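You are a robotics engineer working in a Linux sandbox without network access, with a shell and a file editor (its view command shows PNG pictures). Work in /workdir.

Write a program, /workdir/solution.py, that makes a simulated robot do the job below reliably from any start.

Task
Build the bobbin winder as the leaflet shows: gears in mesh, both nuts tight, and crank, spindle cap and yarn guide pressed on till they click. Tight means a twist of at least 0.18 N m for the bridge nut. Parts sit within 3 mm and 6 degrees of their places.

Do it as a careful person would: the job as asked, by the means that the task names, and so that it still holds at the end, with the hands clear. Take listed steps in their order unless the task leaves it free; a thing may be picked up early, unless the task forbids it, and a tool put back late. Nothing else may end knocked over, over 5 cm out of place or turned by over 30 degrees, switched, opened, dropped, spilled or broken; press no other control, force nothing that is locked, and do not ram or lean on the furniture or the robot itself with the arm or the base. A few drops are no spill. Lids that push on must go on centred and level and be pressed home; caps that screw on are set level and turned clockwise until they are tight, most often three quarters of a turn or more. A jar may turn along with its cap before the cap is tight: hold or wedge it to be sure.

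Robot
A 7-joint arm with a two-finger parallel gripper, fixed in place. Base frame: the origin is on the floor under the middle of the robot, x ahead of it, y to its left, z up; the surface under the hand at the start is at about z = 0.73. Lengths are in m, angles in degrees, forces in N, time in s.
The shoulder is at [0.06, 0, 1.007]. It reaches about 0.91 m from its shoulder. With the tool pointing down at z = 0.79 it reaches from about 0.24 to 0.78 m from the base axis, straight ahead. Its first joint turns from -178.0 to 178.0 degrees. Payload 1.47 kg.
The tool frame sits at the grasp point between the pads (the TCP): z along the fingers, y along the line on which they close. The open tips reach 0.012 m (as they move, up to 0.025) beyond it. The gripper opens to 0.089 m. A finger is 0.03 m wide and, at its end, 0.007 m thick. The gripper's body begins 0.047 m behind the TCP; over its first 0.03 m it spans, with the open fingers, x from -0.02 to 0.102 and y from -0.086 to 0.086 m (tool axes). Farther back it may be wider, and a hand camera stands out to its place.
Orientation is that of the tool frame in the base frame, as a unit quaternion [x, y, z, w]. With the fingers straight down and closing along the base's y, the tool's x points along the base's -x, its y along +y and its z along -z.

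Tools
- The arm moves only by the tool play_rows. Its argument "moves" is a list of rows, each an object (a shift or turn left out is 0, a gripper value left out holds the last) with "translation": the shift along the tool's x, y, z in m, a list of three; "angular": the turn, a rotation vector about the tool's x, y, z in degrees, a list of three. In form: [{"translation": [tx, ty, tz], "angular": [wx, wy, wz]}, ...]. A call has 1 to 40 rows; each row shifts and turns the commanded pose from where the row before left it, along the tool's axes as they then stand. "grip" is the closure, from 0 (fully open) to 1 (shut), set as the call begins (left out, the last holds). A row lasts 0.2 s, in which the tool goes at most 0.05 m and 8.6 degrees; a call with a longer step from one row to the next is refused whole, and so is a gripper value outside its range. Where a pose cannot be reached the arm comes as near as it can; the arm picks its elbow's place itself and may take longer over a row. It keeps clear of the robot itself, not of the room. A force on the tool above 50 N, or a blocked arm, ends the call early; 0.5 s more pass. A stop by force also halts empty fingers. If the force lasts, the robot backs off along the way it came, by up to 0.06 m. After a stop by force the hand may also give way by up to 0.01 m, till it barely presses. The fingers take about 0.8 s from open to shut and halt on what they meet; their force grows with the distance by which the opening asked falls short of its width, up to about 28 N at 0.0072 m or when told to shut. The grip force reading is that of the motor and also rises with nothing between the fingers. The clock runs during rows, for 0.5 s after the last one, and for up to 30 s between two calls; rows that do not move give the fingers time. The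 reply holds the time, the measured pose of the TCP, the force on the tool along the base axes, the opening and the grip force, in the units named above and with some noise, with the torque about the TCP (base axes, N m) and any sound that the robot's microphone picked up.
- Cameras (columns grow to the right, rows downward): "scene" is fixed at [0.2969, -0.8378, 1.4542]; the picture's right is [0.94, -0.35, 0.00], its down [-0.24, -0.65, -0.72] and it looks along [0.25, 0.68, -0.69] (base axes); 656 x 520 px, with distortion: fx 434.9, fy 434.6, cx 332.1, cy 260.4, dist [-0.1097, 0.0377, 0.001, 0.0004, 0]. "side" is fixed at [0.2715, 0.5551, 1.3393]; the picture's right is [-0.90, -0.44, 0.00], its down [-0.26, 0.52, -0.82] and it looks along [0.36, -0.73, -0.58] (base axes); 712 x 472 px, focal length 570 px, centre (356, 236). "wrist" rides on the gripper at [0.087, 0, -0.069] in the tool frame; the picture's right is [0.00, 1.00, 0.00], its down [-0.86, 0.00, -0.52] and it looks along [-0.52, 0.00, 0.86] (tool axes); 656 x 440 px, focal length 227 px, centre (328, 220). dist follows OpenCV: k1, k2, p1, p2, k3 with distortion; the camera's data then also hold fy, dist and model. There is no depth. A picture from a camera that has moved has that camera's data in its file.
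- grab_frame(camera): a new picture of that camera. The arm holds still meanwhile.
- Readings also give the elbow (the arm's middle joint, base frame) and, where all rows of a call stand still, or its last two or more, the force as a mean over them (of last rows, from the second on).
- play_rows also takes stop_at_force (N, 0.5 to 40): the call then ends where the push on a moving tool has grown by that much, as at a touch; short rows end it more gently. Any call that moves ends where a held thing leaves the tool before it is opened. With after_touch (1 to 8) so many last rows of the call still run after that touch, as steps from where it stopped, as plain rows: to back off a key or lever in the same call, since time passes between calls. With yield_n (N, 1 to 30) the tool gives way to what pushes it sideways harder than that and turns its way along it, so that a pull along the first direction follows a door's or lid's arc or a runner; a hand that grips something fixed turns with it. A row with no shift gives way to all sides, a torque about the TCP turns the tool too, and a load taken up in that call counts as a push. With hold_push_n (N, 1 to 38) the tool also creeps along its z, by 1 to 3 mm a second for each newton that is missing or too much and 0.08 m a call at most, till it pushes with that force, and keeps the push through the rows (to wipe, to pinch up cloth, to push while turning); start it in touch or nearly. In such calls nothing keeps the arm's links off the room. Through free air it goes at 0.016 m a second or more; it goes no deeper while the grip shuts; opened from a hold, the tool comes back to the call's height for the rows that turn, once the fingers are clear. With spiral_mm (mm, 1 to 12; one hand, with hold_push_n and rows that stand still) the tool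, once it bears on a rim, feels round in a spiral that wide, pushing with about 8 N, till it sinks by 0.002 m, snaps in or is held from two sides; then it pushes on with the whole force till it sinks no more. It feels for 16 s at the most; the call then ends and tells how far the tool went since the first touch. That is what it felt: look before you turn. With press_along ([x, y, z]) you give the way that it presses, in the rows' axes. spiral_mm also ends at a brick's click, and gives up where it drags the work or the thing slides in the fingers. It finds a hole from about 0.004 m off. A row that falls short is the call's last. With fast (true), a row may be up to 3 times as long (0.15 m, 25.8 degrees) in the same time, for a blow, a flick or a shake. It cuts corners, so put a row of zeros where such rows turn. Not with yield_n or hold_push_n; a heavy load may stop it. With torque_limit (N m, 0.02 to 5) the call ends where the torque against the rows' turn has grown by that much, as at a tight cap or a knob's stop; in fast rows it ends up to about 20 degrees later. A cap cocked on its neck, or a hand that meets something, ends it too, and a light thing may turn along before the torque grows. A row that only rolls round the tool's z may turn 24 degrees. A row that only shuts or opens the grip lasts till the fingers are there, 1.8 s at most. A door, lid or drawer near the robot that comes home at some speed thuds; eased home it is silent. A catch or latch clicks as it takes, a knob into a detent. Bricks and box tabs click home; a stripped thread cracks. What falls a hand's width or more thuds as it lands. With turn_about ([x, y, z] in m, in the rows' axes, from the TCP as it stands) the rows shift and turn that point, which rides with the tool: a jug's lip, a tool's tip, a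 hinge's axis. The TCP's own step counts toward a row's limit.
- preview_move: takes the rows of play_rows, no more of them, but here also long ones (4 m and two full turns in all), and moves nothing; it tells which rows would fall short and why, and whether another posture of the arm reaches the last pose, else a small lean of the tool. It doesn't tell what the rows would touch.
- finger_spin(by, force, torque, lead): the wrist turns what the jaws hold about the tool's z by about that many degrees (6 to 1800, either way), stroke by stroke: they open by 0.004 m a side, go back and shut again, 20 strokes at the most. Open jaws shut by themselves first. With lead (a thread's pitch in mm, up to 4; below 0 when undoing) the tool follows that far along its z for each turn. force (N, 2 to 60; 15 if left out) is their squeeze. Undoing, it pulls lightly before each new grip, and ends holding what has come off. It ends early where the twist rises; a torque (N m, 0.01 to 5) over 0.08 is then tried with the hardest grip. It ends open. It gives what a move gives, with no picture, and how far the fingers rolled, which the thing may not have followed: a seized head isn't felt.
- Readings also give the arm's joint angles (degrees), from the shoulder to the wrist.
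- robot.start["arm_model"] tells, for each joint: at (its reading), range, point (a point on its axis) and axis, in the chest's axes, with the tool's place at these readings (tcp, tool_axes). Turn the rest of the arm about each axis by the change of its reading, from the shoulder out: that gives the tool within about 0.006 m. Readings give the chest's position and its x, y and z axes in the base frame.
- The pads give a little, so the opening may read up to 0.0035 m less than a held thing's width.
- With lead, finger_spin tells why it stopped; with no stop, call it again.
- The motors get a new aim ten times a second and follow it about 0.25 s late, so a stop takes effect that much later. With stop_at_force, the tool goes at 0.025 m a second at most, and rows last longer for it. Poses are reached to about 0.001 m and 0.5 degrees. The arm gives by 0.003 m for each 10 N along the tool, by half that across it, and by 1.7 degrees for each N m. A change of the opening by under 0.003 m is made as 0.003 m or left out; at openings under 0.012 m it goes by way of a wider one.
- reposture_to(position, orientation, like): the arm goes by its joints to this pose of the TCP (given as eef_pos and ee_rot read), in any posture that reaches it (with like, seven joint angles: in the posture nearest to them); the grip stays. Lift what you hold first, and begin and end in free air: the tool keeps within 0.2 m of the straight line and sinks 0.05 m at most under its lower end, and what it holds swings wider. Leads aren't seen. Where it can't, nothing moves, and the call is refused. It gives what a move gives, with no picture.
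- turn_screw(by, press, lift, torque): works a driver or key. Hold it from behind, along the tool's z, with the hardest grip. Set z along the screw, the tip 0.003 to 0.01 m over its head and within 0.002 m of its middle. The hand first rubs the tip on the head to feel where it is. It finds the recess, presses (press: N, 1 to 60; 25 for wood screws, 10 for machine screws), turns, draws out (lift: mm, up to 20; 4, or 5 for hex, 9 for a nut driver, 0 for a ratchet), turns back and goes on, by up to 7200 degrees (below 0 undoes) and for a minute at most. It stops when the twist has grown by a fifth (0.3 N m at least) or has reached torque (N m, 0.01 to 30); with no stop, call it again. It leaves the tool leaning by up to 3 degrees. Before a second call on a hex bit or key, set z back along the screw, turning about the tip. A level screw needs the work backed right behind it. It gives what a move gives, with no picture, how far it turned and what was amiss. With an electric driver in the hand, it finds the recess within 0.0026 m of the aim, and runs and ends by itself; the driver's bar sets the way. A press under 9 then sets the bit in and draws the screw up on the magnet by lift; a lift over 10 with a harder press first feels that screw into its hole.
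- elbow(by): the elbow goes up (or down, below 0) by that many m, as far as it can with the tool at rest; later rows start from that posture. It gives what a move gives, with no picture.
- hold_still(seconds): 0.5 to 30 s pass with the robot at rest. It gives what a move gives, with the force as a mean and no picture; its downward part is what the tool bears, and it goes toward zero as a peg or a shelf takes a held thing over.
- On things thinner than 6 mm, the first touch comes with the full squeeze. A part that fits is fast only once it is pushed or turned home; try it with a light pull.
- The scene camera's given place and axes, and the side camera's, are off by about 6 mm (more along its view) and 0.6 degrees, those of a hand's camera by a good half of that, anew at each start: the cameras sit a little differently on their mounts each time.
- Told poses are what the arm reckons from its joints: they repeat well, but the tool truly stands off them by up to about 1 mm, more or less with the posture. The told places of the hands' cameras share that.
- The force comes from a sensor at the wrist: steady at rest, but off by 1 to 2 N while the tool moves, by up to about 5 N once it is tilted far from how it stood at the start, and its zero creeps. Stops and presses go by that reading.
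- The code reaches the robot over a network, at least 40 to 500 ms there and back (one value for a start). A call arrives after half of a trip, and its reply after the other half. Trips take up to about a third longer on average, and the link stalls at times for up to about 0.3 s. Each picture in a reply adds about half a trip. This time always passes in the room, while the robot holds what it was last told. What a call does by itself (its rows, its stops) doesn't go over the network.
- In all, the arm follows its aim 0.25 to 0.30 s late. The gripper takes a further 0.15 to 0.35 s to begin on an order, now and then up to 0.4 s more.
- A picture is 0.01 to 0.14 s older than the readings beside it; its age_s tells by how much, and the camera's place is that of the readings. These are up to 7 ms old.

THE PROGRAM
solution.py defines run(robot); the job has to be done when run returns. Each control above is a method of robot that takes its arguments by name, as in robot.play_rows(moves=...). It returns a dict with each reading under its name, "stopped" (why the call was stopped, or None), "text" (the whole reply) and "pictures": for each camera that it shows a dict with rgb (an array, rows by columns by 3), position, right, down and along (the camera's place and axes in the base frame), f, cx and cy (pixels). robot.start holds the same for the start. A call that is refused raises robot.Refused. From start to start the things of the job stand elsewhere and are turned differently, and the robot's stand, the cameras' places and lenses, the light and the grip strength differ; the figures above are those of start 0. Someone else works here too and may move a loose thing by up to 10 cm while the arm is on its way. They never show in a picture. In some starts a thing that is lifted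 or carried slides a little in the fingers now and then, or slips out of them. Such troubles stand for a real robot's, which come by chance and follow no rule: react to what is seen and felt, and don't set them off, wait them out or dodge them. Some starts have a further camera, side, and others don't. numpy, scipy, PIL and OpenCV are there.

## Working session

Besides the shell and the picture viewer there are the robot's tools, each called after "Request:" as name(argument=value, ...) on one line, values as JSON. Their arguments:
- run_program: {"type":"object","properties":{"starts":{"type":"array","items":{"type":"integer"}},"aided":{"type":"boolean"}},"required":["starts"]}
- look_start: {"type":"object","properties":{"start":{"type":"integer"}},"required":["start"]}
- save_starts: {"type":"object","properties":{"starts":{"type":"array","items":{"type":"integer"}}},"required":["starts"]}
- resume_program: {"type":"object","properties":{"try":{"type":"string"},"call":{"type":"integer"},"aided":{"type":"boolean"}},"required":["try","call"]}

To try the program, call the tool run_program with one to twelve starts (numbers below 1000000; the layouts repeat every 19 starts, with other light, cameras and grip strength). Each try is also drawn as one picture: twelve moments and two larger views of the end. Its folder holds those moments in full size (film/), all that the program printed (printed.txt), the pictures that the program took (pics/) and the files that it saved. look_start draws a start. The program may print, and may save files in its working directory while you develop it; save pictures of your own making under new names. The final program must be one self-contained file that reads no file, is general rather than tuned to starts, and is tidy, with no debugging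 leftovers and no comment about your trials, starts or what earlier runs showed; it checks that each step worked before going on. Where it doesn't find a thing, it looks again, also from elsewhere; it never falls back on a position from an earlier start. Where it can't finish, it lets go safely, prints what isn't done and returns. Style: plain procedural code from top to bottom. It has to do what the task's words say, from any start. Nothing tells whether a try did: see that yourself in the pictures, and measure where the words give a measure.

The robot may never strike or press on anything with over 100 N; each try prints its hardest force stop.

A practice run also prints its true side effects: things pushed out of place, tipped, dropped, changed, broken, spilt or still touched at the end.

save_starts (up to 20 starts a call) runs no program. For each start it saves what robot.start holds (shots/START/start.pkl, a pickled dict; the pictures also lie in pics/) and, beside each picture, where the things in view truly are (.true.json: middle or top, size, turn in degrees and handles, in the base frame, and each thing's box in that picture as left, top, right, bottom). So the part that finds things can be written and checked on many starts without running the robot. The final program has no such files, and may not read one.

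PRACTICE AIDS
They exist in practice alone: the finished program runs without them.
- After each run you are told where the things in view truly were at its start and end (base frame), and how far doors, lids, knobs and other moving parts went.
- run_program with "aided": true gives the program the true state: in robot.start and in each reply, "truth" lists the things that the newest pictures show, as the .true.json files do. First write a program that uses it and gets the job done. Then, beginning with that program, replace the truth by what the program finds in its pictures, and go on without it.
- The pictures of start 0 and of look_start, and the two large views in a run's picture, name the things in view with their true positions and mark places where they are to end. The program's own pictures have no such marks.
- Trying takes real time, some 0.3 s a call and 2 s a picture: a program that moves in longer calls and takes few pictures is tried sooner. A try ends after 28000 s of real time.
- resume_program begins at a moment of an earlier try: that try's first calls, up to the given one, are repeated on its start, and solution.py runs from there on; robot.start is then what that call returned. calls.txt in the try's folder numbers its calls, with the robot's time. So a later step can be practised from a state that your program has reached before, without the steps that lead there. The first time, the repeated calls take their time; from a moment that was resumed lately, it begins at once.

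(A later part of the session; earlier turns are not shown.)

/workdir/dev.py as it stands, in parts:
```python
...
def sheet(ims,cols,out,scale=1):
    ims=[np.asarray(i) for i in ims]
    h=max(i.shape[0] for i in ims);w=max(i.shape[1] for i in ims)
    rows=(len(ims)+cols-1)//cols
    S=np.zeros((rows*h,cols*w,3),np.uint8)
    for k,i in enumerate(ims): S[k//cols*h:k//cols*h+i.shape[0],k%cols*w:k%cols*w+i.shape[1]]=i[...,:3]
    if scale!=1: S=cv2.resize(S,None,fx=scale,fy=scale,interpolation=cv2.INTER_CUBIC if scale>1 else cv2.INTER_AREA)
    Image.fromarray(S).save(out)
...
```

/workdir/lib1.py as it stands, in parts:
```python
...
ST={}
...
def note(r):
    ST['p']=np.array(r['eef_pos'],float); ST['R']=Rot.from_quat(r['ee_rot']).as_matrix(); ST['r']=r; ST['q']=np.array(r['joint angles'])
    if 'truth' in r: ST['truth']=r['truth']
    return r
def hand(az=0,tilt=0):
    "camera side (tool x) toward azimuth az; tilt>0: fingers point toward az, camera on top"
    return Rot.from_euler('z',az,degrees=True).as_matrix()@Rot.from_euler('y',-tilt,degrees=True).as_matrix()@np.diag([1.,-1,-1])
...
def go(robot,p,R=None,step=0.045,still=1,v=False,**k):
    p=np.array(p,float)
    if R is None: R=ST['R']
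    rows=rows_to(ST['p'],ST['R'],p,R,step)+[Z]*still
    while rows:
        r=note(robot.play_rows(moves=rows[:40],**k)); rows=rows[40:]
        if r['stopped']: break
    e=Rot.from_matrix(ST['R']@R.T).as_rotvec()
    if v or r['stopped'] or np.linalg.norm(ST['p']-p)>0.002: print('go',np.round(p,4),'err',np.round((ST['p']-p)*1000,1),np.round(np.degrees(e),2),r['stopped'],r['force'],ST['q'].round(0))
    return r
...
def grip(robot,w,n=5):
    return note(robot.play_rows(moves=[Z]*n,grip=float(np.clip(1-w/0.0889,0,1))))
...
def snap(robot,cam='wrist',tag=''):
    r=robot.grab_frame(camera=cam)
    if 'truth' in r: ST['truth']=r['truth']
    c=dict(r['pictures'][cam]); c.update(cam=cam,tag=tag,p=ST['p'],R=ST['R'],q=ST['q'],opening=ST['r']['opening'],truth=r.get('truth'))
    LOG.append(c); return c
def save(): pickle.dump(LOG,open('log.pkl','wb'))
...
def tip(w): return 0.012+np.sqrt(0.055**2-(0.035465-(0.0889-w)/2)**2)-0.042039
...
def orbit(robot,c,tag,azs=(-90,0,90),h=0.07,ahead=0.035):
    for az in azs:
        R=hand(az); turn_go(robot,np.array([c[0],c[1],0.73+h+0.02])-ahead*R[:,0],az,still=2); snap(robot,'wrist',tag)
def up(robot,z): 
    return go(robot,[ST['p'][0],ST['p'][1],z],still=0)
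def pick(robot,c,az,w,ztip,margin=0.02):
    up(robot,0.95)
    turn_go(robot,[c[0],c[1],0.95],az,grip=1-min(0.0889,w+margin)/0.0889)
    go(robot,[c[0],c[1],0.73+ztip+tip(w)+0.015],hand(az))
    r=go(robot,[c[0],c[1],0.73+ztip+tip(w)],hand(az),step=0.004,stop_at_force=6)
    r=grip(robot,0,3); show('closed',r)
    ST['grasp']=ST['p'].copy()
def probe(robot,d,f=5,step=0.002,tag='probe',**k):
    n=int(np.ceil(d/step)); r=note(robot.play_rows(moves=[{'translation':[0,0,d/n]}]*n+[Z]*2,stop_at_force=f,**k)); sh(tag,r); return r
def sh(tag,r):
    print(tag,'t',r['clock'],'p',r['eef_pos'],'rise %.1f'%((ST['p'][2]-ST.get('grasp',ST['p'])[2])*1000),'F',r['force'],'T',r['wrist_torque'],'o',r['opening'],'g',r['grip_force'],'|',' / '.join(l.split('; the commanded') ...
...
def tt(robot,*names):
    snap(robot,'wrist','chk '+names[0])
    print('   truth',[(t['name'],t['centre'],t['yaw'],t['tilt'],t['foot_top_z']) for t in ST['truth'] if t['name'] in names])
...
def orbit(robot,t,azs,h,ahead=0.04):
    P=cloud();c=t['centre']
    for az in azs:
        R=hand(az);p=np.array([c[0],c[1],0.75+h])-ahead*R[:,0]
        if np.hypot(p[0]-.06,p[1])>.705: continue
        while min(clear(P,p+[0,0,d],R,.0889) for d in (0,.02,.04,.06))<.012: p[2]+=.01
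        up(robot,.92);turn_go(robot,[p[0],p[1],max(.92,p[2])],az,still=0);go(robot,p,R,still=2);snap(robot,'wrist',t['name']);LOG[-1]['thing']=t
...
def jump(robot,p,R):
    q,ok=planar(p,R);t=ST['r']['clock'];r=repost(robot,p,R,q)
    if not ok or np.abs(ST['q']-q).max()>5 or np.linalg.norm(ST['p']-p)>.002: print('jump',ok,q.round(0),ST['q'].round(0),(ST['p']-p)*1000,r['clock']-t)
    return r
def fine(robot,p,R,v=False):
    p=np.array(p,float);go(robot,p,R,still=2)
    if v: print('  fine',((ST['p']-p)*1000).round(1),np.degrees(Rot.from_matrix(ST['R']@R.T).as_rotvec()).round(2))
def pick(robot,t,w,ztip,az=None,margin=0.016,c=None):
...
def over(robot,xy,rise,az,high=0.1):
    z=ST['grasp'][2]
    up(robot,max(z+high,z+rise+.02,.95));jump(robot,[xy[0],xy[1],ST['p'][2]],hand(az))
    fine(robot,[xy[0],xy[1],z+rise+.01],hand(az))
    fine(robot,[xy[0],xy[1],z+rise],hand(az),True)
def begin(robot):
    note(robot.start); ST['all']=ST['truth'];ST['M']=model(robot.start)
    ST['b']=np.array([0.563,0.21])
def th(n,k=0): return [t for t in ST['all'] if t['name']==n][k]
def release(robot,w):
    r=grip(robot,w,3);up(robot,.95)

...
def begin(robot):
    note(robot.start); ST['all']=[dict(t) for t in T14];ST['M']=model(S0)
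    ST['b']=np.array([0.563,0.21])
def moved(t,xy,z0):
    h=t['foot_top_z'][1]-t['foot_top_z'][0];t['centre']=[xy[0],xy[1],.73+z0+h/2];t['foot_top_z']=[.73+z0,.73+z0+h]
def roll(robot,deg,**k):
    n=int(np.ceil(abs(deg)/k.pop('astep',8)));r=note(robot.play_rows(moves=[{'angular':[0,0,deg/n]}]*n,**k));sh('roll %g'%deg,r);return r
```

```bash
cd /workdir; cat $(ls -d runs/*|tail -1)/printed.txt | cut -c1-300 | head -24
```

```text
probe t 97.8 p [0.5635, 0.1698, 0.8597] rise 10.0 F [0.3, -0.1, -0.4] T [0.04, -0.02, 0.0] o 0.008 g 28.0 | stopped in row 10: the force on the tool changed by as much as was asked
   truth [('spindle gear', [0.563, 0.17, 0.811], 76.0, 0, [0.74, 0.881]), ('double gear', [0.563, 0.222, 0.758], -170.0, 0, [0.74, 0.777])]
roll 15 t 100.7 p [0.5632, 0.1697, 0.8596] rise 9.9 F [-0.4, -0.9, 2.8] T [0.06, 0.07, 0.0] o 0.008 g 27.7 | 
   truth [('spindle gear', [0.563, 0.17, 0.81], 61.0, 0, [0.74, 0.881]), ('double gear', [0.563, 0.222, 0.758], -164.0, 0, [0.74, 0.777])]
probe t 102.5 p [0.563, 0.1696, 0.8596] rise 9.9 F [0.4, -0.2, 0.5] T [0.05, -0.01, 0.0] o 0.008 g 27.8 | stopped in row 3: the force on the tool changed by as much as was asked
   truth [('spindle gear', [0.563, 0.169, 0.811], 61.0, 0, [0.74, 0.881]), ('double gear', [0.563, 0.222, 0.758], -164.0, 0, [0.74, 0.777])]
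   truth [('spindle gear', [0.563, 0.17, 0.81], 61.0, 0, [0.74, 0.881]), ('double gear', [0.563, 0.222, 0.758], -164.0, 0, [0.74, 0.777])]
jump True [ 36.  -6.   0. 126.   0.  60.  36.] [ 28.  -6.   8. 126.   1.  60.  35.] [ 1.1 -0.2  0.1] 2.200000000000003
closed az 0 t 118.8 p [0.41, 0.2555, 0.7951] rise 0.2 F [0.2, -0.2, 0.1] T [0.03, 0.04, 0.0] o 0.0179 g 27.4 | 
   truth [('large gear', [0.41, 0.255, 0.769], 92.0, 0, [0.73, 0.807])]
Traceback (most recent call last):
  File "solution.py", line 196, in run
    jump(robot,P,hand(0));snap(robot,'side','under')
    ~~~~^^^^^^^^^^^^^^^^^
  File "solution.py", line 145, in jump
    q,ok=planar(p,R);t=ST['r']['clock'];r=repost(robot,p,R,q)
                                          ~~~~~~^^^^^^^^^^^^^
  File "solution.py", line 35, in repost
    return note(robot.reposture_to(position=list(map(float,p)),orientation=Rot.from_matrix(R).as_quat().tolist(),like=list(map(float,like))))
                ~~~~~~~~~~~~~~~~~~^^^^^^^^^^^^^^^^^^^^^^^^^^^^^^^^^^^^^^^^^^^^^^^^^^^^^^^^^^^^^^^^^^^^^^^^^^^^^^^^^^^^^^^^^^^^^^^^^^^^^^^^^^
```

```bash
cd /workdir; tail -3 runs/006_start14/calls.txt; cat lib1.py > solution.py; cat >> solution.py <<'E'
def run(robot):
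    begin(robot);b=ST['b'];ST['grasp']=np.array([0,0,.7949])
    moved(th('double gear'),b+[0,.012],.01);moved(th('spindle gear'),b+[0,-.0405],.01)
    xy=b+[0,.072]
    over(robot,xy,.044,0);tt(robot,'large gear')
    probe(robot,.04,4);tt(robot,'large gear','double gear')
    z=ST['grasp'][2]
    for a in (2.5,5,7.5):
        up(robot,z+.028);fine(robot,[*xy,z+.028],hand(a));probe(robot,.022,4);tt(robot,'large gear','double gear')
    roll(robot,8,hold_push_n=3,astep=1)
    probe(robot,.02,4);tt(robot,'large gear','double gear','spindle gear')
    release(robot,.03);moved(th('large gear'),xy,.01)
    for k,y in ((0,.135),(1,-.082)):
        az=pick(robot,th('spacer',k),.018,.022);xy=b+[0,y]
        over(robot,xy,.075,np.sign(y)*90);tt(robot,'spacer')
        probe(robot,.07,4);tt(robot,'spacer')
        release(robot,.028);moved(th('spacer',k),xy,.01)
    t=th('bridge')
    az=pick(robot,t,.036,.001,az=t['yaw']+180);tt(robot,'bridge')
    xy=b+[0,.0265]
    over(robot,xy,.16,90);tt(robot,'bridge')
    save()
E
```

```text
71 119.1 s grab_frame
72 121.0 s play_rows
73 121.3 s grab_frame
```

Request:
resume_program(try="runs/006_start14", call=72, aided=true)

```text
start 14: the program ran to its end; ended at 231 s after 66 calls; force stops 0; side effects: bw bridge is still touched; picture: runs/007_start14/film.png
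truly, at the start (base frame, m): spindle gear middle [0.446, 0.381, 0.8], turned 62.0 degrees; double gear middle [0.425, 0.467, 0.748], turned -176.0 degrees; large gear middle [0.41, 0.255, 0.768], turned 92.0 degrees; spacer middle [0.548, 0.491, 0.749], turned -163.0 degrees; spacer middle [0.58, 0.417, 0.749], turned -88.0 degrees; bridge middle [0.692, 0.243, 0.735], turned -108.0 degrees; drive collar middle [0.596, -0.065, 0.736], turned -32.0 degrees; wooden bobbin middle [0.74, -0.079, 0.763], turned 134.0 degrees; tension disc middle [0.454, 0.168, 0.734], turned 19.0 degrees; tension weight middle [0.757, -0.149, 0.739], turned 115.0 degrees; bridge nut middle [0.472, -0.087, 0.736], turned 108.0 degrees; bridge nut middle [0.483, -0.145, 0.736], turned -139.0 degrees; crank middle [0.847, -0.117, 0.741], turned 24.0 degrees; spindle cap middle [0.436, 0.063, 0.739], turned -162.0 degrees; yarn guide middle [0.543, -0.268, 0.738], turned -114.0 degrees; winder base middle [0.563, 0.21, 0.766], turned -90.0 degrees
truly, at the end (base frame, m): spindle gear middle [0.563, 0.17, 0.81], turned 58.0 degrees; double gear middle [0.563, 0.222, 0.758], turned -159.0 degrees; large gear middle [0.563, 0.282, 0.778], turned 92.0 degrees; spacer middle [0.562, 0.345, 0.759], turned -70.0 degrees; spacer middle [0.564, 0.128, 0.759], turned -167.0 degrees; bridge middle [0.563, 0.237, 0.896], turned -90.0 degrees; drive collar middle [0.596, -0.065, 0.736], turned -32.0 degrees; wooden bobbin middle [0.74, -0.079, 0.763], turned 134.0 degrees; tension disc middle [0.454, 0.168, 0.734], turned 19.0 degrees; tension weight middle [0.757, -0.149, 0.739], turned 115.0 degrees; bridge nut middle [0.472, -0.087, 0.736], turned 108.0 degrees; bridge nut middle [0.483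, -0.145, 0.736], turned -139.0 degrees; crank middle [0.847, -0.117, 0.741], turned 24.0 degrees; spindle cap middle [0.436, 0.063, 0.739], turned -162.0 degrees; yarn guide middle [0.543, -0.268, 0.738], turned -114.0 degrees; winder base middle [0.563, 0.21, 0.766], turned -90.0 degrees
.6, 0.0] T [0.04, 0.12, -0.04] o 0.0179 g 27.7 | stopped in row 5: the force on the tool changed by as much as was asked
   truth [('double gear', [0.563, 0.222, 0.758], -164.0, 0, [0.74, 0.777]), ('large gear', [0.563, 0.282, 0.789], 99.0, 1, [0.75, 0.828])]
roll 8 t 148.2 p [0.5631, 0.2821, 0.8087] rise 13.8 F [-0.1, 2.4, 0.5] T [0.08, 0.09, 0.13] o 0.0179 g 27.6 | 
probe t 149.9 p [0.5631, 0.2821, 0.805] rise 10.1 F [0.2, 1.2, 0.2] T [0.11, 0.08, 0.08] o 0.0179 g 27.2 | stopped in row 4: the force on the tool changed by as much as was asked
   truth [('spindle gear', [0.563, 0.17, 0.81], 58.0, 0, [0.74, 0.881]), ('double gear', [0.563, 0.222, 0.759], -159.0, 0, [0.74, 0.777]), ('large gear', [0.563, 0.282, 0.779], 91.0, 0, [0.74, 0.818])]
closed az 0 t 164.8 p [0.5487, 0.4899, 0.7788] rise 0.3 F [0.3, -1.2, 3.0] T [-0.02, 0.07, 0.01] o 0.0179 g 27.9 | 
go [0.5487 0.4899 0.95  ] err [-1.1  0.  -2.8] [ 0.34 -0.   -0.  ] None [0.5, -0.4, -0.6] [45. 55.  1. 38. -1. 87. 45.]
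go [0.563  0.345  0.8635] err [ 0.  -0.2  2.1] [-0.   -0.16  0.32] None [0.3, -0.3, -0.5] [ 32.  32.   3.  89.  -2.  58. -55.]
  fine [-0.7 -0.2 -0.3] [-0.   -0.16 -0.16]
   truth [('spacer', [0.562, 0.343, 0.823], -73.0, 0, [0.804, 0.843]), ('spacer', [0.58, 0.417, 0.749], -88.0, 0, [0.73, 0.768])]
probe t 180.4 p [0.5629, 0.346, 0.8063] rise 27.8 F [0.3, 1.6, -1.0] T [0.06, 0.06, 0.0] o 0.0179 g 28.1 | stopped in row 26: the force on the tool changed by as much as was asked
   truth [('spacer', [0.563, 0.345, 0.777], -73.0, 0, [0.758, 0.796]), ('spacer', [0.58, 0.417, 0.749], -88.0, 0, [0.73, 0.768])]
closed az -10 t 196.1 p [0.5806, 0.4178, 0.7774] rise 0.2 F [0.5, -0.2, -0.4] T [0.03, 0.07, 0.0] o 0.0179 g 27.6 | 
  fine [0.5 0.7 0.1] [ 0.41 -0.08  0.16]
   truth [('spacer', [0.562, 0.345, 0.759], -70.0, 0, [0.74, 0.778]), ('spacer', [0.564, 0.129, 0.824], -169.0, 1, [0.805, 0.843])]
probe t 205.2 p [0.5637, 0.1287, 0.8471] rise 69.9 F [0.3, -0.7, -0.2] T [0.08, 0.11, 0.0] o 0.0179 g 28.0 | stopped in row 5: the force on the tool changed by as much as was asked
   truth [('spacer', [0.562, 0.345, 0.759], -70.0, 0, [0.74, 0.778]), ('spacer', [0.564, 0.129, 0.819], -169.0, 1, [0.8, 0.838])]
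closed az 72 t 221.6 p [0.6917, 0.2424, 0.7547] rise -0.2 F [0.4, -0.4, -0.4] T [0.12, 0.04, -0.01] o 0.0361 g 27.4 | 
   truth [('bridge', [0.692, 0.243, 0.735], -108.0, 0, [0.73, 0.74])]
  fine [0.2 0.2 0.4] [-0.16  0.    0.  ]
   truth [('bridge', [0.563, 0.237, 0.896], -90.0, 0, [0.89, 0.901])]
```

```bash
cd /workdir; cat runs/007_start14/printed.txt | cut -c1-200 | head -11; tail -1 runs/007_start14/calls.txt;  python3 -c "
from dev import *
L=pickle.load(open('runs/007_start14/log.pkl','rb'))
print([c['tag'] for c in L])
ims=[L[i]['rgb'][60:400,128:528][::-1,::-1] for i in (0,5,6,8,9,11)]
sheet(ims,3,'v/a.png',1.3)
"
```

```text
  fine [ 0.9 -0.1 -0.8] [ 0.34 -0.11  0.  ]
   truth [('large gear', [0.564, 0.282, 0.812], 92.0, 0, [0.773, 0.851])]
probe t 129.7 p [0.5632, 0.2821, 0.8324] rise 37.5 F [-0.5, -0.1, -1.0] T [0.02, 0.07, 0.0] o 0.0179 g 28.6 | stopped in row 6: the force on the tool changed by as much as was asked
   truth [('double gear', [0.563, 0.222, 0.758], -164.0, 0, [0.74, 0.777]), ('large gear', [0.563, 0.282, 0.806], 92.0, 0, [0.767, 0.845])]
probe t 135.6 p [0.563, 0.2821, 0.8052] rise 10.3 F [-0.1, 0.4, -0.1] T [0.09, 0.06, 0.0] o 0.0179 g 28.1 | stopped in row 11: the force on the tool changed by as much as was asked
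   truth [('double gear', [0.563, 0.222, 0.758], -164.0, 0, [0.74, 0.777]), ('large gear', [0.563, 0.282, 0.779], 94.0, 0, [0.74, 0.817])]
probe t 140.7 p [0.5629, 0.2824, 0.8139] rise 19.0 F [0.1, 1.3, -0.1] T [0.03, 0.11, -0.05] o 0.0179 g 28.4 | stopped in row 7: the force on the tool changed by as much as was asked
   truth [('double gear', [0.563, 0.222, 0.758], -164.0, 0, [0.74, 0.777]), ('large gear', [0.563, 0.282, 0.787], 97.0, 0, [0.748, 0.826])]
probe t 145.3 p [0.563, 0.2824, 0.8157] rise 20.8 F [0.2, 0.6, 0.0] T [0.04, 0.12, -0.04] o 0.0179 g 27.7 | stopped in row 5: the force on the tool changed by as much as was asked
   truth [('double gear', [0.563, 0.222, 0.758], -164.0, 0, [0.74, 0.777]), ('large gear', [0.563, 0.282, 0.789], 99.0, 1, [0.75, 0.828])]
roll 8 t 148.2 p [0.5631, 0.2821, 0.8087] rise 13.8 F [-0.1, 2.4, 0.5] T [0.08, 0.09, 0.13] o 0.0179 g 27.6 | 
138 230.4 s grab_frame
['chk large gear', 'chk large gear', 'chk large gear', 'chk large gear', 'chk large gear', 'chk large gear', 'chk spacer', 'chk spacer', 'chk spacer', 'chk spacer', 'chk bridge', 'chk bridge']
```

View /workdir/v/a.png

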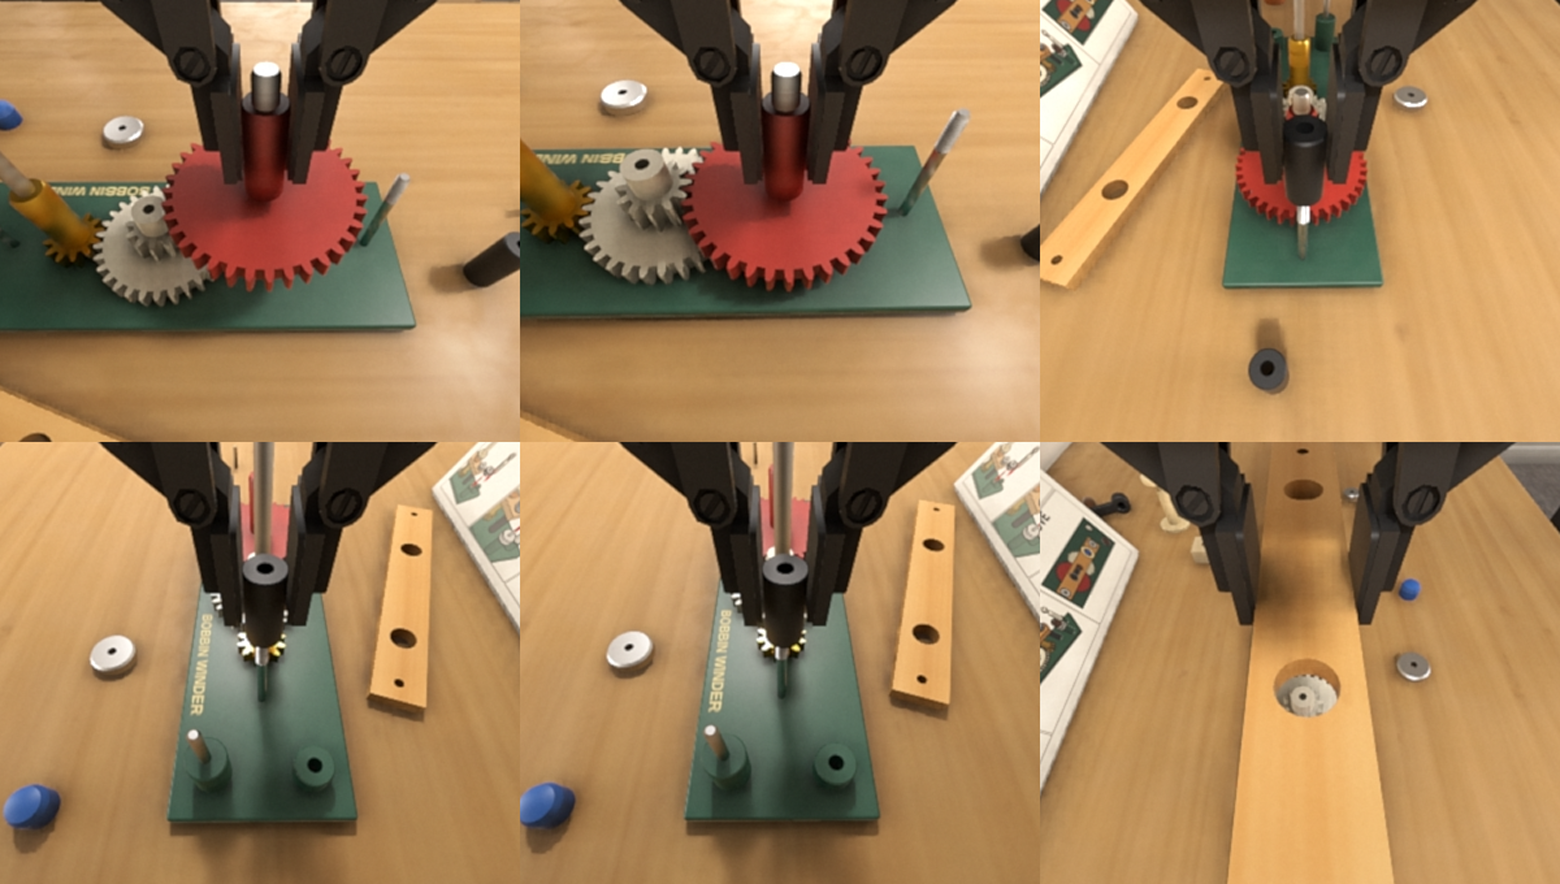

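```bash
cd /workdir
cat lib1.py > solution.py; cat >> solution.py <<'E'
def run(robot):
    begin(robot);b=ST['b'];ST['grasp']=np.array([0,0,.7549]);z=.7549
    for n,k,y in (('double gear',0,.012),('spindle gear',0,-.0405),('large gear',0,.072),('spacer',0,.135),('spacer',1,-.082),('bridge',0,.0265)): moved(th(n,k),b+[0,y],.01)
    xy=b+[0,.0265]
    go(robot,[*xy,z+.09],hand(90),step=.01,stop_at_force=5)
    fine(robot,[*xy,z+.076],hand(90),True);tt(robot,'bridge')
    probe(robot,.035,5);tt(robot,'bridge')
    release(robot,.05);tt(robot,'bridge')
    az=pick(robot,th('bridge nut'),.026,.0015);xy=b+[0,.135]
    over(robot,xy,.075,90);tt(robot,'bridge nut')
    probe(robot,.015,4);tt(robot,'bridge nut')
    r=note(robot.play_rows(moves=[Z]*5,hold_push_n=5));sh('push',r);tt(robot,'bridge nut')
    roll(robot,90,hold_push_n=4,astep=15,torque_limit=.25);tt(robot,'bridge nut');print(ST['q'])
    r=grip(robot,.036,2);sh('open',r);tt(robot,'bridge nut')
    roll(robot,-90,astep=22.5)
    r=grip(robot,0,1);sh('shut',r)
    roll(robot,90,hold_push_n=4,astep=15,torque_limit=.25);tt(robot,'bridge nut');print(ST['q'])
    r=grip(robot,.036,2);sh('open',r);tt(robot,'bridge nut')
    roll(robot,-90,astep=22.5)
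    save()
E
```

```text
(no output)
```

Request:
resume_program(try="runs/007_start14", call=137, aided=true)

```text
start 14: the program ran to its end; ended at 283 s after 34 calls; force stops 0; side effects: none; picture: runs/008_start14/film.png
truly, at the start (base frame, m): spindle gear middle [0.446, 0.381, 0.8], turned 62.0 degrees; double gear middle [0.425, 0.467, 0.748], turned -176.0 degrees; large gear middle [0.41, 0.255, 0.768], turned 92.0 degrees; spacer middle [0.548, 0.491, 0.749], turned -163.0 degrees; spacer middle [0.58, 0.417, 0.749], turned -88.0 degrees; bridge middle [0.692, 0.243, 0.735], turned -108.0 degrees; drive collar middle [0.596, -0.065, 0.736], turned -32.0 degrees; wooden bobbin middle [0.74, -0.079, 0.763], turned 134.0 degrees; tension disc middle [0.454, 0.168, 0.734], turned 19.0 degrees; tension weight middle [0.757, -0.149, 0.739], turned 115.0 degrees; bridge nut middle [0.472, -0.087, 0.736], turned 108.0 degrees; bridge nut middle [0.483, -0.145, 0.736], turned -139.0 degrees; crank middle [0.847, -0.117, 0.741], turned 24.0 degrees; spindle cap middle [0.436, 0.063, 0.739], turned -162.0 degrees; yarn guide middle [0.543, -0.268, 0.738], turned -114.0 degrees; winder base middle [0.563, 0.21, 0.766], turned -90.0 degrees
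truly, at the end (base frame, m): spindle gear middle [0.563, 0.17, 0.81], turned 58.0 degrees; double gear middle [0.563, 0.222, 0.758], turned -159.0 degrees; large gear middle [0.563, 0.282, 0.778], turned 92.0 degrees; spacer middle [0.562, 0.345, 0.759], turned -70.0 degrees; spacer middle [0.564, 0.128, 0.759], turned -167.0 degrees; bridge middle [0.563, 0.237, 0.783], turned -90.0 degrees; drive collar middle [0.596, -0.065, 0.736], turned -32.0 degrees; wooden bobbin middle [0.74, -0.079, 0.763], turned 134.0 degrees; tension disc middle [0.454, 0.168, 0.734], turned 19.0 degrees; tension weight middle [0.757, -0.149, 0.739], turned 115.0 degrees; bridge nut middle [0.563, 0.345, 0.799], turned 49.0 degrees; bridge nut middle [0.483, -0.145, 0.736], turned -139.0 degrees; crank middle [0.847, -0.117, 0.741], turned 24.0 degrees; spindle cap middle [0.436, 0.063, 0.739], turned -162.0 degrees; yarn guide middle [0.543, -0.268, 0.738], turned -114.0 degrees; winder base middle [0.563, 0.21, 0.766], turned -90.0 degrees
18: the force on the tool changed by as much as was asked
   truth [('bridge', [0.563, 0.237, 0.783], -90.0, 0, [0.778, 0.788])]
   truth [('bridge', [0.563, 0.237, 0.783], -90.0, 0, [0.778, 0.788])]
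closed az -30 t 256.2 p [0.4723, -0.0875, 0.7567] rise 0.0 F [-0.1, -0.4, -0.2] T [0.07, 0.0, 0.0] o 0.0258 g 27.5 | 
  fine [-0.5  0.2  0.9] [ 0.24 -0.08  0.32]
   truth [('bridge nut', [0.563, 0.344, 0.812], -132.0, 0, [0.806, 0.818]), ('bridge nut', [0.483, -0.145, 0.736], -139.0, 0, [0.73, 0.742])]
probe t 266.5 p [0.5625, 0.3458, 0.8204] rise 63.7 F [0.2, 0.1, 0.2] T [0.05, 0.05, 0.01] o 0.0258 g 27.8 | stopped in row 8: the force on the tool changed by as much as was asked
   truth [('bridge nut', [0.563, 0.345, 0.8], -131.0, 0, [0.794, 0.806]), ('bridge nut', [0.483, -0.145, 0.736], -139.0, 0, [0.73, 0.742])]
push t 268.8 p [0.5625, 0.3458, 0.8204] rise 63.7 F [-2.1, -0.2, 4.5] T [0.01, 0.11, 0.0] o 0.0258 g 28.3 | 
   truth [('bridge nut', [0.563, 0.345, 0.8], -131.0, 0, [0.794, 0.806]), ('bridge nut', [0.483, -0.145, 0.736], -139.0, 0, [0.73, 0.742])]
roll 90 t 271.2 p [0.5632, 0.3451, 0.8201] rise 63.4 F [-0.9, -1.0, 2.9] T [0.03, 0.07, 0.01] o 0.0258 g 27.9 | 
   truth [('bridge nut', [0.563, 0.345, 0.8], 139.0, 0, [0.794, 0.806]), ('bridge nut', [0.483, -0.145, 0.736], -139.0, 0, [0.73, 0.742])]
[ 45.1  36.7 -13.3  91.4  10.   52.9  28.1]
open t 273.0 p [0.5633, 0.3453, 0.8181] rise 61.4 F [0.4, -0.1, -0.4] T [0.03, 0.06, -0.01] o 0.0361 g 0.1 | 
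   truth [('bridge nut', [0.563, 0.345, 0.8], 139.0, 0, [0.794, 0.806]), ('bridge nut', [0.483, -0.145, 0.736], -139.0, 0, [0.73, 0.742])]
roll -90 t 275.1 p [0.5628, 0.3462, 0.818] rise 61.3 F [0.3, 0.0, -0.3] T [0.03, 0.04, -0.02] o 0.0361 g 0.2 | 
shut t 276.5 p [0.5626, 0.3456, 0.8179] rise 61.2 F [-0.6, -0.3, 0.0] T [0.01, 0.07, 0.0] o 0.0255 g 28.0 | 
roll 90 t 278.5 p [0.5629, 0.3454, 0.8177] rise 61.0 F [-1.9, -1.6, 4.0] T [-0.03, 0.06, 0.01] o 0.0255 g 28.2 | 
   truth [('bridge nut', [0.563, 0.345, 0.799], 49.0, 0, [0.793, 0.805]), ('bridge nut', [0.483, -0.145, 0.736], -139.0, 0, [0.73, 0.742])]
[ 43.5  36.8 -11.1  91.3   8.   52.6  29.6]
open t 281.0 p [0.5628, 0.3454, 0.8177] rise 61.0 F [0.1, -0.3, -0.4] T [0.06, 0.01, -0.01] o 0.0357 g 0.1 | 
   truth [('bridge nut', [0.563, 0.345, 0.799], 49.0, 0, [0.793, 0.805]), ('bridge nut', [0.483, -0.145, 0.736], -139.0, 0, [0.73, 0.742])]
roll -90 t 283.2 p [0.563, 0.3455, 0.8141] rise 57.4 F [0.3, -0.2, -0.4] T [0.04, 0.04, -0.01] o 0.0357 g 0.2 |
```

```bash
cd /workdir; cat $(ls -d runs/*|tail -1)/printed.txt | cut -c1-200 | head -14; tail -1 $(ls -d runs/*|tail -1)/calls.txt
```

```text
  fine [ 0.   0.3 -0.3] [0.24 0.08 0.  ]
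   truth [('bridge', [0.563, 0.237, 0.811], -90.0, 0, [0.805, 0.816])]
probe t 240.2 p [0.5635, 0.2369, 0.8028] rise 47.9 F [0.6, -0.4, -0.2] T [-0.04, 0.05, 0.01] o 0.0361 g 27.7 | stopped in row 18: the force on the tool changed by as much as was asked
   truth [('bridge', [0.563, 0.237, 0.783], -90.0, 0, [0.778, 0.788])]
   truth [('bridge', [0.563, 0.237, 0.783], -90.0, 0, [0.778, 0.788])]
closed az -30 t 256.2 p [0.4723, -0.0875, 0.7567] rise 0.0 F [-0.1, -0.4, -0.2] T [0.07, 0.0, 0.0] o 0.0258 g 27.5 | 
  fine [-0.5  0.2  0.9] [ 0.24 -0.08  0.32]
   truth [('bridge nut', [0.563, 0.344, 0.812], -132.0, 0, [0.806, 0.818]), ('bridge nut', [0.483, -0.145, 0.736], -139.0, 0, [0.73, 0.742])]
probe t 266.5 p [0.5625, 0.3458, 0.8204] rise 63.7 F [0.2, 0.1, 0.2] T [0.05, 0.05, 0.01] o 0.0258 g 27.8 | stopped in row 8: the force on the tool changed by as much as was asked
   truth [('bridge nut', [0.563, 0.345, 0.8], -131.0, 0, [0.794, 0.806]), ('bridge nut', [0.483, -0.145, 0.736], -139.0, 0, [0.73, 0.742])]
push t 268.8 p [0.5625, 0.3458, 0.8204] rise 63.7 F [-2.1, -0.2, 4.5] T [0.01, 0.11, 0.0] o 0.0258 g 28.3 | 
   truth [('bridge nut', [0.563, 0.345, 0.8], -131.0, 0, [0.794, 0.806]), ('bridge nut', [0.483, -0.145, 0.736], -139.0, 0, [0.73, 0.742])]
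roll 90 t 271.2 p [0.5632, 0.3451, 0.8201] rise 63.4 F [-0.9, -1.0, 2.9] T [0.03, 0.07, 0.01] o 0.0258 g 27.9 | 
   truth [('bridge nut', [0.563, 0.345, 0.8], 139.0, 0, [0.794, 0.806]), ('bridge nut', [0.483, -0.145, 0.736], -139.0, 0, [0.73, 0.742])]
171 283.2 s play_rows
```

```bash
cd /workdir; cat lib1.py > solution.py; cat >> solution.py <<'E'
def az(): return round(np.degrees(np.arctan2(ST['R'][1,0],ST['R'][0,0])),1)
def run(robot):
    begin(robot);b=ST['b'];ST['grasp']=np.array([0,0,.7567]);z=.7567
    xy=b+[0,.135]
    fine(robot,[*xy,z+.0635],hand(90),True);fine(robot,[*xy,z+.0635],hand(90),True)
    for by in (70,70,360,720,720):
        r=note(robot.finger_spin(by=by,force=25,torque=0.24,lead=1.5));sh('spin %d az %.1f'%(by,az()),r);print(r['text'].split('\n')[-1]);snap(robot)
        print([(t['centre'],t['yaw']) for t in ST['truth'] if t['name']=='bridge nut'][0])
        if 'tight' in r['text'] or 'twist' in r['text']: break
    save()
E
```

```text
(no output)
```

Request:
resume_program(try="runs/008_start14", call=171, aided=true)

```text
start 14: the program ran to its end; ended at 440 s after 12 calls; force stops 0; side effects: none; picture: runs/009_start14/film.png
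truly, at the start (base frame, m): spindle gear middle [0.446, 0.381, 0.8], turned 62.0 degrees; double gear middle [0.425, 0.467, 0.748], turned -176.0 degrees; large gear middle [0.41, 0.255, 0.768], turned 92.0 degrees; spacer middle [0.548, 0.491, 0.749], turned -163.0 degrees; spacer middle [0.58, 0.417, 0.749], turned -88.0 degrees; bridge middle [0.692, 0.243, 0.735], turned -108.0 degrees; drive collar middle [0.596, -0.065, 0.736], turned -32.0 degrees; wooden bobbin middle [0.74, -0.079, 0.763], turned 134.0 degrees; tension disc middle [0.454, 0.168, 0.734], turned 19.0 degrees; tension weight middle [0.757, -0.149, 0.739], turned 115.0 degrees; bridge nut middle [0.472, -0.087, 0.736], turned 108.0 degrees; bridge nut middle [0.483, -0.145, 0.736], turned -139.0 degrees; crank middle [0.847, -0.117, 0.741], turned 24.0 degrees; spindle cap middle [0.436, 0.063, 0.739], turned -162.0 degrees; yarn guide middle [0.543, -0.268, 0.738], turned -114.0 degrees; winder base middle [0.563, 0.21, 0.766], turned -90.0 degrees
truly, at the end (base frame, m): spindle gear middle [0.563, 0.169, 0.81], turned 58.0 degrees; double gear middle [0.563, 0.222, 0.758], turned -159.0 degrees; large gear middle [0.563, 0.282, 0.778], turned 92.0 degrees; spacer middle [0.562, 0.345, 0.759], turned -70.0 degrees; spacer middle [0.564, 0.128, 0.759], turned -167.0 degrees; bridge middle [0.563, 0.237, 0.783], turned -90.0 degrees; drive collar middle [0.596, -0.065, 0.736], turned -32.0 degrees; wooden bobbin middle [0.74, -0.079, 0.763], turned 134.0 degrees; tension disc middle [0.454, 0.168, 0.734], turned 19.0 degrees; tension weight middle [0.757, -0.149, 0.739], turned 115.0 degrees; bridge nut middle [0.563, 0.345, 0.794], turned -89.0 degrees; bridge nut middle [0.483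, -0.145, 0.736], turned -139.0 degrees; crank middle [0.847, -0.117, 0.741], turned 24.0 degrees; spindle cap middle [0.436, 0.063, 0.739], turned -162.0 degrees; yarn guide middle [0.543, -0.268, 0.738], turned -114.0 degrees; winder base middle [0.563, 0.21, 0.766], turned -90.0 degrees
  fine [ 0.3 -0.7  0.3] [ 0.    0.32 -0.08]
  fine [-0.3  0.3  0.1] [ 0.08 -0.08  0.4 ]
spin 70 az 20.3 t 293.9 p [0.5626, 0.3453, 0.8201] rise 63.4 F [0.2, -0.4, -0.7] T [0.07, 0.03, -0.01] o 0.0388 g 0.1 | fingers rolled: 70.0 / strokes: 2
strokes: 2
([0.563, 0.345, 0.799], -21.0)
spin 70 az -49.7 t 302.2 p [0.5626, 0.3452, 0.82] rise 63.3 F [0.4, -0.4, -0.8] T [0.07, 0.06, -0.02] o 0.0388 g 0.1 | fingers rolled: 70.0 / strokes: 2
strokes: 2
([0.563, 0.345, 0.799], -91.0)
spin 360 az -49.7 t 332.5 p [0.5629, 0.3456, 0.8191] rise 62.4 F [0.3, -0.2, -0.4] T [0.04, 0.05, -0.02] o 0.0388 g 0.2 | fingers rolled: 360.0 / strokes: 4
strokes: 4
([0.563, 0.345, 0.798], -91.0)
spin 720 az -50.1 t 385.7 p [0.5628, 0.3457, 0.8168] rise 60.1 F [0.4, -0.1, -0.6] T [0.02, 0.06, -0.01] o 0.0388 g 0.1 | fingers rolled: 720.0 / strokes: 6
strokes: 6
([0.563, 0.345, 0.796], -91.0)
spin 720 az -50.6 t 439.5 p [0.5637, 0.3453, 0.815] rise 58.3 F [0.6, -0.3, -0.6] T [0.06, 0.09, -0.02] o 0.0388 g 0.1 | fingers rolled: 720.0 / strokes: 6
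strokes: 6
([0.563, 0.345, 0.794], -89.0)
```

```bash
cd /workdir; cat lib1.py > solution.py; cat >> solution.py <<'E'
def az(): return round(np.degrees(np.arctan2(ST['R'][1,0],ST['R'][0,0])),1)
def nut(robot):
    snap(robot);print('   az',az(),[(t['centre'],t['yaw']) for t in ST['truth'] if t['name']=='bridge nut'][0])
def run(robot):
    begin(robot);b=ST['b'];ST['grasp']=np.array([0,0,.7567]);z=.7567
    xy=b+[0,.135]
    up(robot,.95);jump(robot,[*xy,.95],hand(120));fine(robot,[*xy,z+.07],hand(120))
    fine(robot,[*xy,z+.0585],hand(120),True);grip(robot,0,2);nut(robot)
    for k in range(14):
        r=roll(robot,6,astep=2)
        if abs(r['wrist_torque'][2])>.4: break
    nut(robot)
    r=note(robot.hold_still(seconds=1));sh('hold',r)
    r=roll(robot,40,astep=20,torque_limit=.2);nut(robot)
    r=roll(robot,40,astep=20);nut(robot)
    r=grip(robot,.036,2);sh('open',r);nut(robot)
    save()
E
```

```text
(no output)
```

Request:
resume_program(try="runs/009_start14", call=182, aided=true)

```text
start 14: the program ran to its end; ended at 478 s after 28 calls; force stops 0; side effects: none; picture: runs/010_start14/film.png
truly, at the start (base frame, m): spindle gear middle [0.446, 0.381, 0.8], turned 62.0 degrees; double gear middle [0.425, 0.467, 0.748], turned -176.0 degrees; large gear middle [0.41, 0.255, 0.768], turned 92.0 degrees; spacer middle [0.548, 0.491, 0.749], turned -163.0 degrees; spacer middle [0.58, 0.417, 0.749], turned -88.0 degrees; bridge middle [0.692, 0.243, 0.735], turned -108.0 degrees; drive collar middle [0.596, -0.065, 0.736], turned -32.0 degrees; wooden bobbin middle [0.74, -0.079, 0.763], turned 134.0 degrees; tension disc middle [0.454, 0.168, 0.734], turned 19.0 degrees; tension weight middle [0.757, -0.149, 0.739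], turned 115.0 degrees; bridge nut middle [0.472, -0.087, 0.736], turned 108.0 degrees; bridge nut middle [0.483, -0.145, 0.736], turned -139.0 degrees; crank middle [0.847, -0.117, 0.741], turned 24.0 degrees; spindle cap middle [0.436, 0.063, 0.739], turned -162.0 degrees; yarn guide middle [0.543, -0.268, 0.738], turned -114.0 degrees; winder base middle [0.563, 0.21, 0.766], turned -90.0 degrees
truly, at the end (base frame, m): spindle gear middle [0.563, 0.169, 0.81], turned 58.0 degrees; double gear middle [0.563, 0.222, 0.758], turned -159.0 degrees; large gear middle [0.563, 0.282, 0.778], turned 92.0 degrees; spacer middle [0.562, 0.345, 0.759], turned -70.0 degrees; spacer middle [0.563, 0.128, 0.759], turned -167.0 degrees; bridge middle [0.563, 0.237, 0.783], turned -90.0 degrees; drive collar middle [0.596, -0.065, 0.736], turned -32.0 degrees; wooden bobbin middle [0.74, -0.079, 0.763], turned 134.0 degrees; tension disc middle [0.454, 0.168, 0.734], turned 19.0 degrees; tension weight middle [0.757, -0.149, 0.739], turned 115.0 degrees; bridge nut middle [0.563, 0.345, 0.794], turned -142.0 degrees; bridge nut middle [0.483, -0.145, 0.736], turned -139.0 degrees; crank middle [0.847, -0.117, 0.741], turned 24.0 degrees; spindle cap middle [0.436, 0.063, 0.739], turned -162.0 degrees; yarn guide middle [0.543, -0.268, 0.738], turned -114.0 degrees; winder base middle [0.563, 0.21, 0.766], turned -90.0 degrees
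  fine [0.1 0.2 0.2] [0.   0.   0.41]
   az 120.4 ([0.563, 0.345, 0.794], -89.0)
roll 6 t 452.2 p [0.5628, 0.3449, 0.8155] rise 58.8 F [0.0, -0.9, -0.6] T [0.11, -0.01, 0.0] o 0.0258 g 27.9 | 
roll 6 t 453.6 p [0.5627, 0.3449, 0.8155] rise 58.8 F [0.1, -0.7, -0.1] T [0.12, 0.07, 0.0] o 0.0258 g 28.1 | 
roll 6 t 455.0 p [0.5627, 0.3449, 0.8154] rise 58.7 F [0.6, -0.5, -0.5] T [0.07, 0.1, 0.0] o 0.0258 g 28.2 | 
roll 6 t 456.5 p [0.5626, 0.3449, 0.8154] rise 58.7 F [0.1, -0.6, -0.2] T [0.09, 0.04, 0.01] o 0.0258 g 28.1 | 
roll 6 t 457.9 p [0.5626, 0.3449, 0.8154] rise 58.7 F [0.3, -0.4, -0.5] T [0.05, 0.07, 0.04] o 0.0258 g 28.1 | 
roll 6 t 459.3 p [0.5624, 0.345, 0.8155] rise 58.8 F [0.4, -0.7, -0.2] T [0.12, 0.09, 0.07] o 0.0258 g 27.4 | 
roll 6 t 460.7 p [0.5624, 0.3451, 0.8155] rise 58.8 F [-1.8, -1.9, 0.3] T [0.11, 0.08, 0.12] o 0.0258 g 28.6 | 
roll 6 t 462.1 p [0.5625, 0.3452, 0.8155] rise 58.8 F [-0.1, -0.3, -0.2] T [0.05, 0.0, 0.15] o 0.0258 g 27.8 | 
roll 6 t 463.6 p [0.5625, 0.3452, 0.8155] rise 58.8 F [0.1, -0.4, -0.2] T [0.07, 0.02, 0.21] o 0.0255 g 27.7 | 
roll 6 t 465.0 p [0.5625, 0.3454, 0.8155] rise 58.8 F [0.6, 1.2, -0.4] T [0.07, -0.02, 0.24] o 0.0258 g 27.7 | 
roll 6 t 466.5 p [0.5623, 0.345, 0.8155] rise 58.8 F [-3.1, -0.3, 1.0] T [0.09, 0.17, 0.22] o 0.0258 g 27.9 | 
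roll 6 t 467.9 p [0.5625, 0.3453, 0.8154] rise 58.7 F [-2.4, -0.9, 0.6] T [0.02, 0.07, 0.22] o 0.0255 g 27.6 | 
roll 6 t 469.3 p [0.5625, 0.3453, 0.8154] rise 58.7 F [-2.5, -0.8, 0.2] T [0.17, 0.11, 0.21] o 0.0258 g 27.7 | 
roll 6 t 470.8 p [0.5623, 0.3451, 0.8154] rise 58.7 F [-1.3, 1.2, -0.3] T [0.06, 0.05, 0.16] o 0.0258 g 28.2 | 
   az 36.8 ([0.563, 0.345, 0.794], -140.0)
hold t 473.0 p [0.5623, 0.3452, 0.8154] rise 58.7 F [-3.0, -0.2, 0.6] T [0.17, 0.18, -0.01] o 0.0258 g 28.2 | 
roll 40 t 474.1 p [0.5627, 0.3454, 0.8154] rise 58.7 F [-1.5, 0.8, -0.2] T [0.03, 0.02, 0.0] o 0.0258 g 27.9 | stopped in row 2: the torque grew by the amount asked
   az 30.1 ([0.563, 0.345, 0.794], -131.0)
roll 40 t 475.7 p [0.563, 0.345, 0.8156] rise 58.9 F [0.6, -0.4, -0.6] T [0.04, 0.03, 0.15] o 0.0258 g 27.8 | 
   az -9.4 ([0.563, 0.345, 0.794], -142.0)
open t 477.8 p [0.563, 0.345, 0.8156] rise 58.9 F [0.2, -0.5, -0.5] T [0.08, 0.02, -0.01] o 0.0361 g 0.1 | 
   az -9.5 ([0.563, 0.345, 0.794], -142.0)
```

```bash
cd /workdir; cat $(ls -d runs/*|tail -1)/printed.txt | cut -c1-200 | head -8
```

```text
  fine [0.1 0.2 0.2] [0.   0.   0.41]
   az 120.4 ([0.563, 0.345, 0.794], -89.0)
roll 6 t 452.2 p [0.5628, 0.3449, 0.8155] rise 58.8 F [0.0, -0.9, -0.6] T [0.11, -0.01, 0.0] o 0.0258 g 27.9 | 
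roll 6 t 453.6 p [0.5627, 0.3449, 0.8155] rise 58.8 F [0.1, -0.7, -0.1] T [0.12, 0.07, 0.0] o 0.0258 g 28.1 | 
roll 6 t 455.0 p [0.5627, 0.3449, 0.8154] rise 58.7 F [0.6, -0.5, -0.5] T [0.07, 0.1, 0.0] o 0.0258 g 28.2 | 
roll 6 t 456.5 p [0.5626, 0.3449, 0.8154] rise 58.7 F [0.1, -0.6, -0.2] T [0.09, 0.04, 0.01] o 0.0258 g 28.1 | 
roll 6 t 457.9 p [0.5626, 0.3449, 0.8154] rise 58.7 F [0.3, -0.4, -0.5] T [0.05, 0.07, 0.04] o 0.0258 g 28.1 | 
roll 6 t 459.3 p [0.5624, 0.345, 0.8155] rise 58.8 F [0.4, -0.7, -0.2] T [0.12, 0.09, 0.07] o 0.0258 g 27.4 | 
```

```bash
cd /workdir
cat >> lib1.py <<'E'
def u(a): return np.array([np.cos(np.radians(a)),np.sin(np.radians(a)),0])
def now(n): return [t for t in ST['truth'] if t['name']==n][0]
def tcp_for(C,R,w,depth,px=0): return np.array(C)-R[:,2]*(tip(w)-depth)-R[:,0]*px
def take(robot,p,R,wo):
    up(robot,.97);grip(robot,wo,1);a=p-R[:,2]*.04
    hi=np.array([a[0],a[1],.95]);
    if np.hypot(hi[0]-.06,hi[1])>.72: hi[:2]*=.93
    jump(robot,hi,R);fine(robot,a,R);fine(robot,p-R[:,2]*.012,R);snap(robot,'wrist','pre')
    go(robot,p,R,step=.004,stop_at_force=6);ST['grasp']=ST['p'].copy();sh('took',grip(robot,0,3))
def lower(robot,d,f=4,step=.002,tag='lower'):
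    r=go(robot,ST['p']-[0,0,d],ST['R'],step=step,stop_at_force=f,still=2);sh(tag,r);return r
def press(robot,xy,ztop,az,f):
    up(robot,.97);grip(robot,0,1);jump(robot,[*xy,.97],hand(az));fine(robot,[*xy,.73+ztop+.0245+.006],hand(az));ST['grasp']=np.array([0,0,.7545])
    probe(robot,.025,3,tag='touch')
    for F in f: sh('press %d'%F,note(robot.play_rows(moves=[Z]*6,hold_push_n=F)))
    up(robot,.97)
E
sed -i "s/    if v or r\['stopped'\] or np.linalg.norm(ST\['p'\]-p)>0.002:/    if v or (not r['stopped'] and np.linalg.norm(ST['p']-p)>0.003):/" lib1.py
cat lib1.py > solution.py; cat >> solution.py <<'E'
def run(robot):
    begin(robot);b=ST['b']
    for n,k,y in (('double gear',0,.012),('spindle gear',0,-.0405),('large gear',0,.072),('spacer',0,.135),('spacer',1,-.082),('bridge',0,.0265),('bridge nut',0,.135)): moved(th(n,k),b+[0,y],.01)
    c=np.array(th('crank')['centre']);R=hand(24,25)
    C=c-.02*u(24)-.01*u(-66);C[2]=.742
    take(robot,tcp_for(C,R,.02,.004),R,.05);tt(robot,'crank')
    go(robot,ST['p']+[-.03,0,.08]);go(robot,ST['p']+[-.05,0,.1]);R=hand(-90,25)
    C=np.array([.40,0.0,.742]);p=tcp_for(C,R,.02,.004)
    jump(robot,[p[0],p[1],.95],R);fine(robot,p+[0,0,.01],R);lower(robot,.015,3);grip(robot,.05,3);up(robot,.85);tt(robot,'crank')
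    t=now('crank');orbit(robot,t,(-100,-30,30,100),.03)
    c=np.array(t['centre']);a=t['yaw'];R=hand(a+90,55)
    C=c+u(a-90)*(-.02+.0098);C[2]=.7438
    take(robot,tcp_for(C,R,.064,0),R,.085);tt(robot,'crank')
    up(robot,.83);R2=hand(a+90,-35);go(robot,ST['p'],R2);tt(robot,'crank')
    C[2]=.73+.0098;p=tcp_for(C,R2,.064,0);fine(robot,p+[0,0,.012],R2);lower(robot,.02,3);tt(robot,'crank');grip(robot,.085,3);up(robot,.85);tt(robot,'crank')
    t=now('crank');orbit(robot,t,(-100,-30,30,100),.04)
    save()
E
```

```text
(no output)
```

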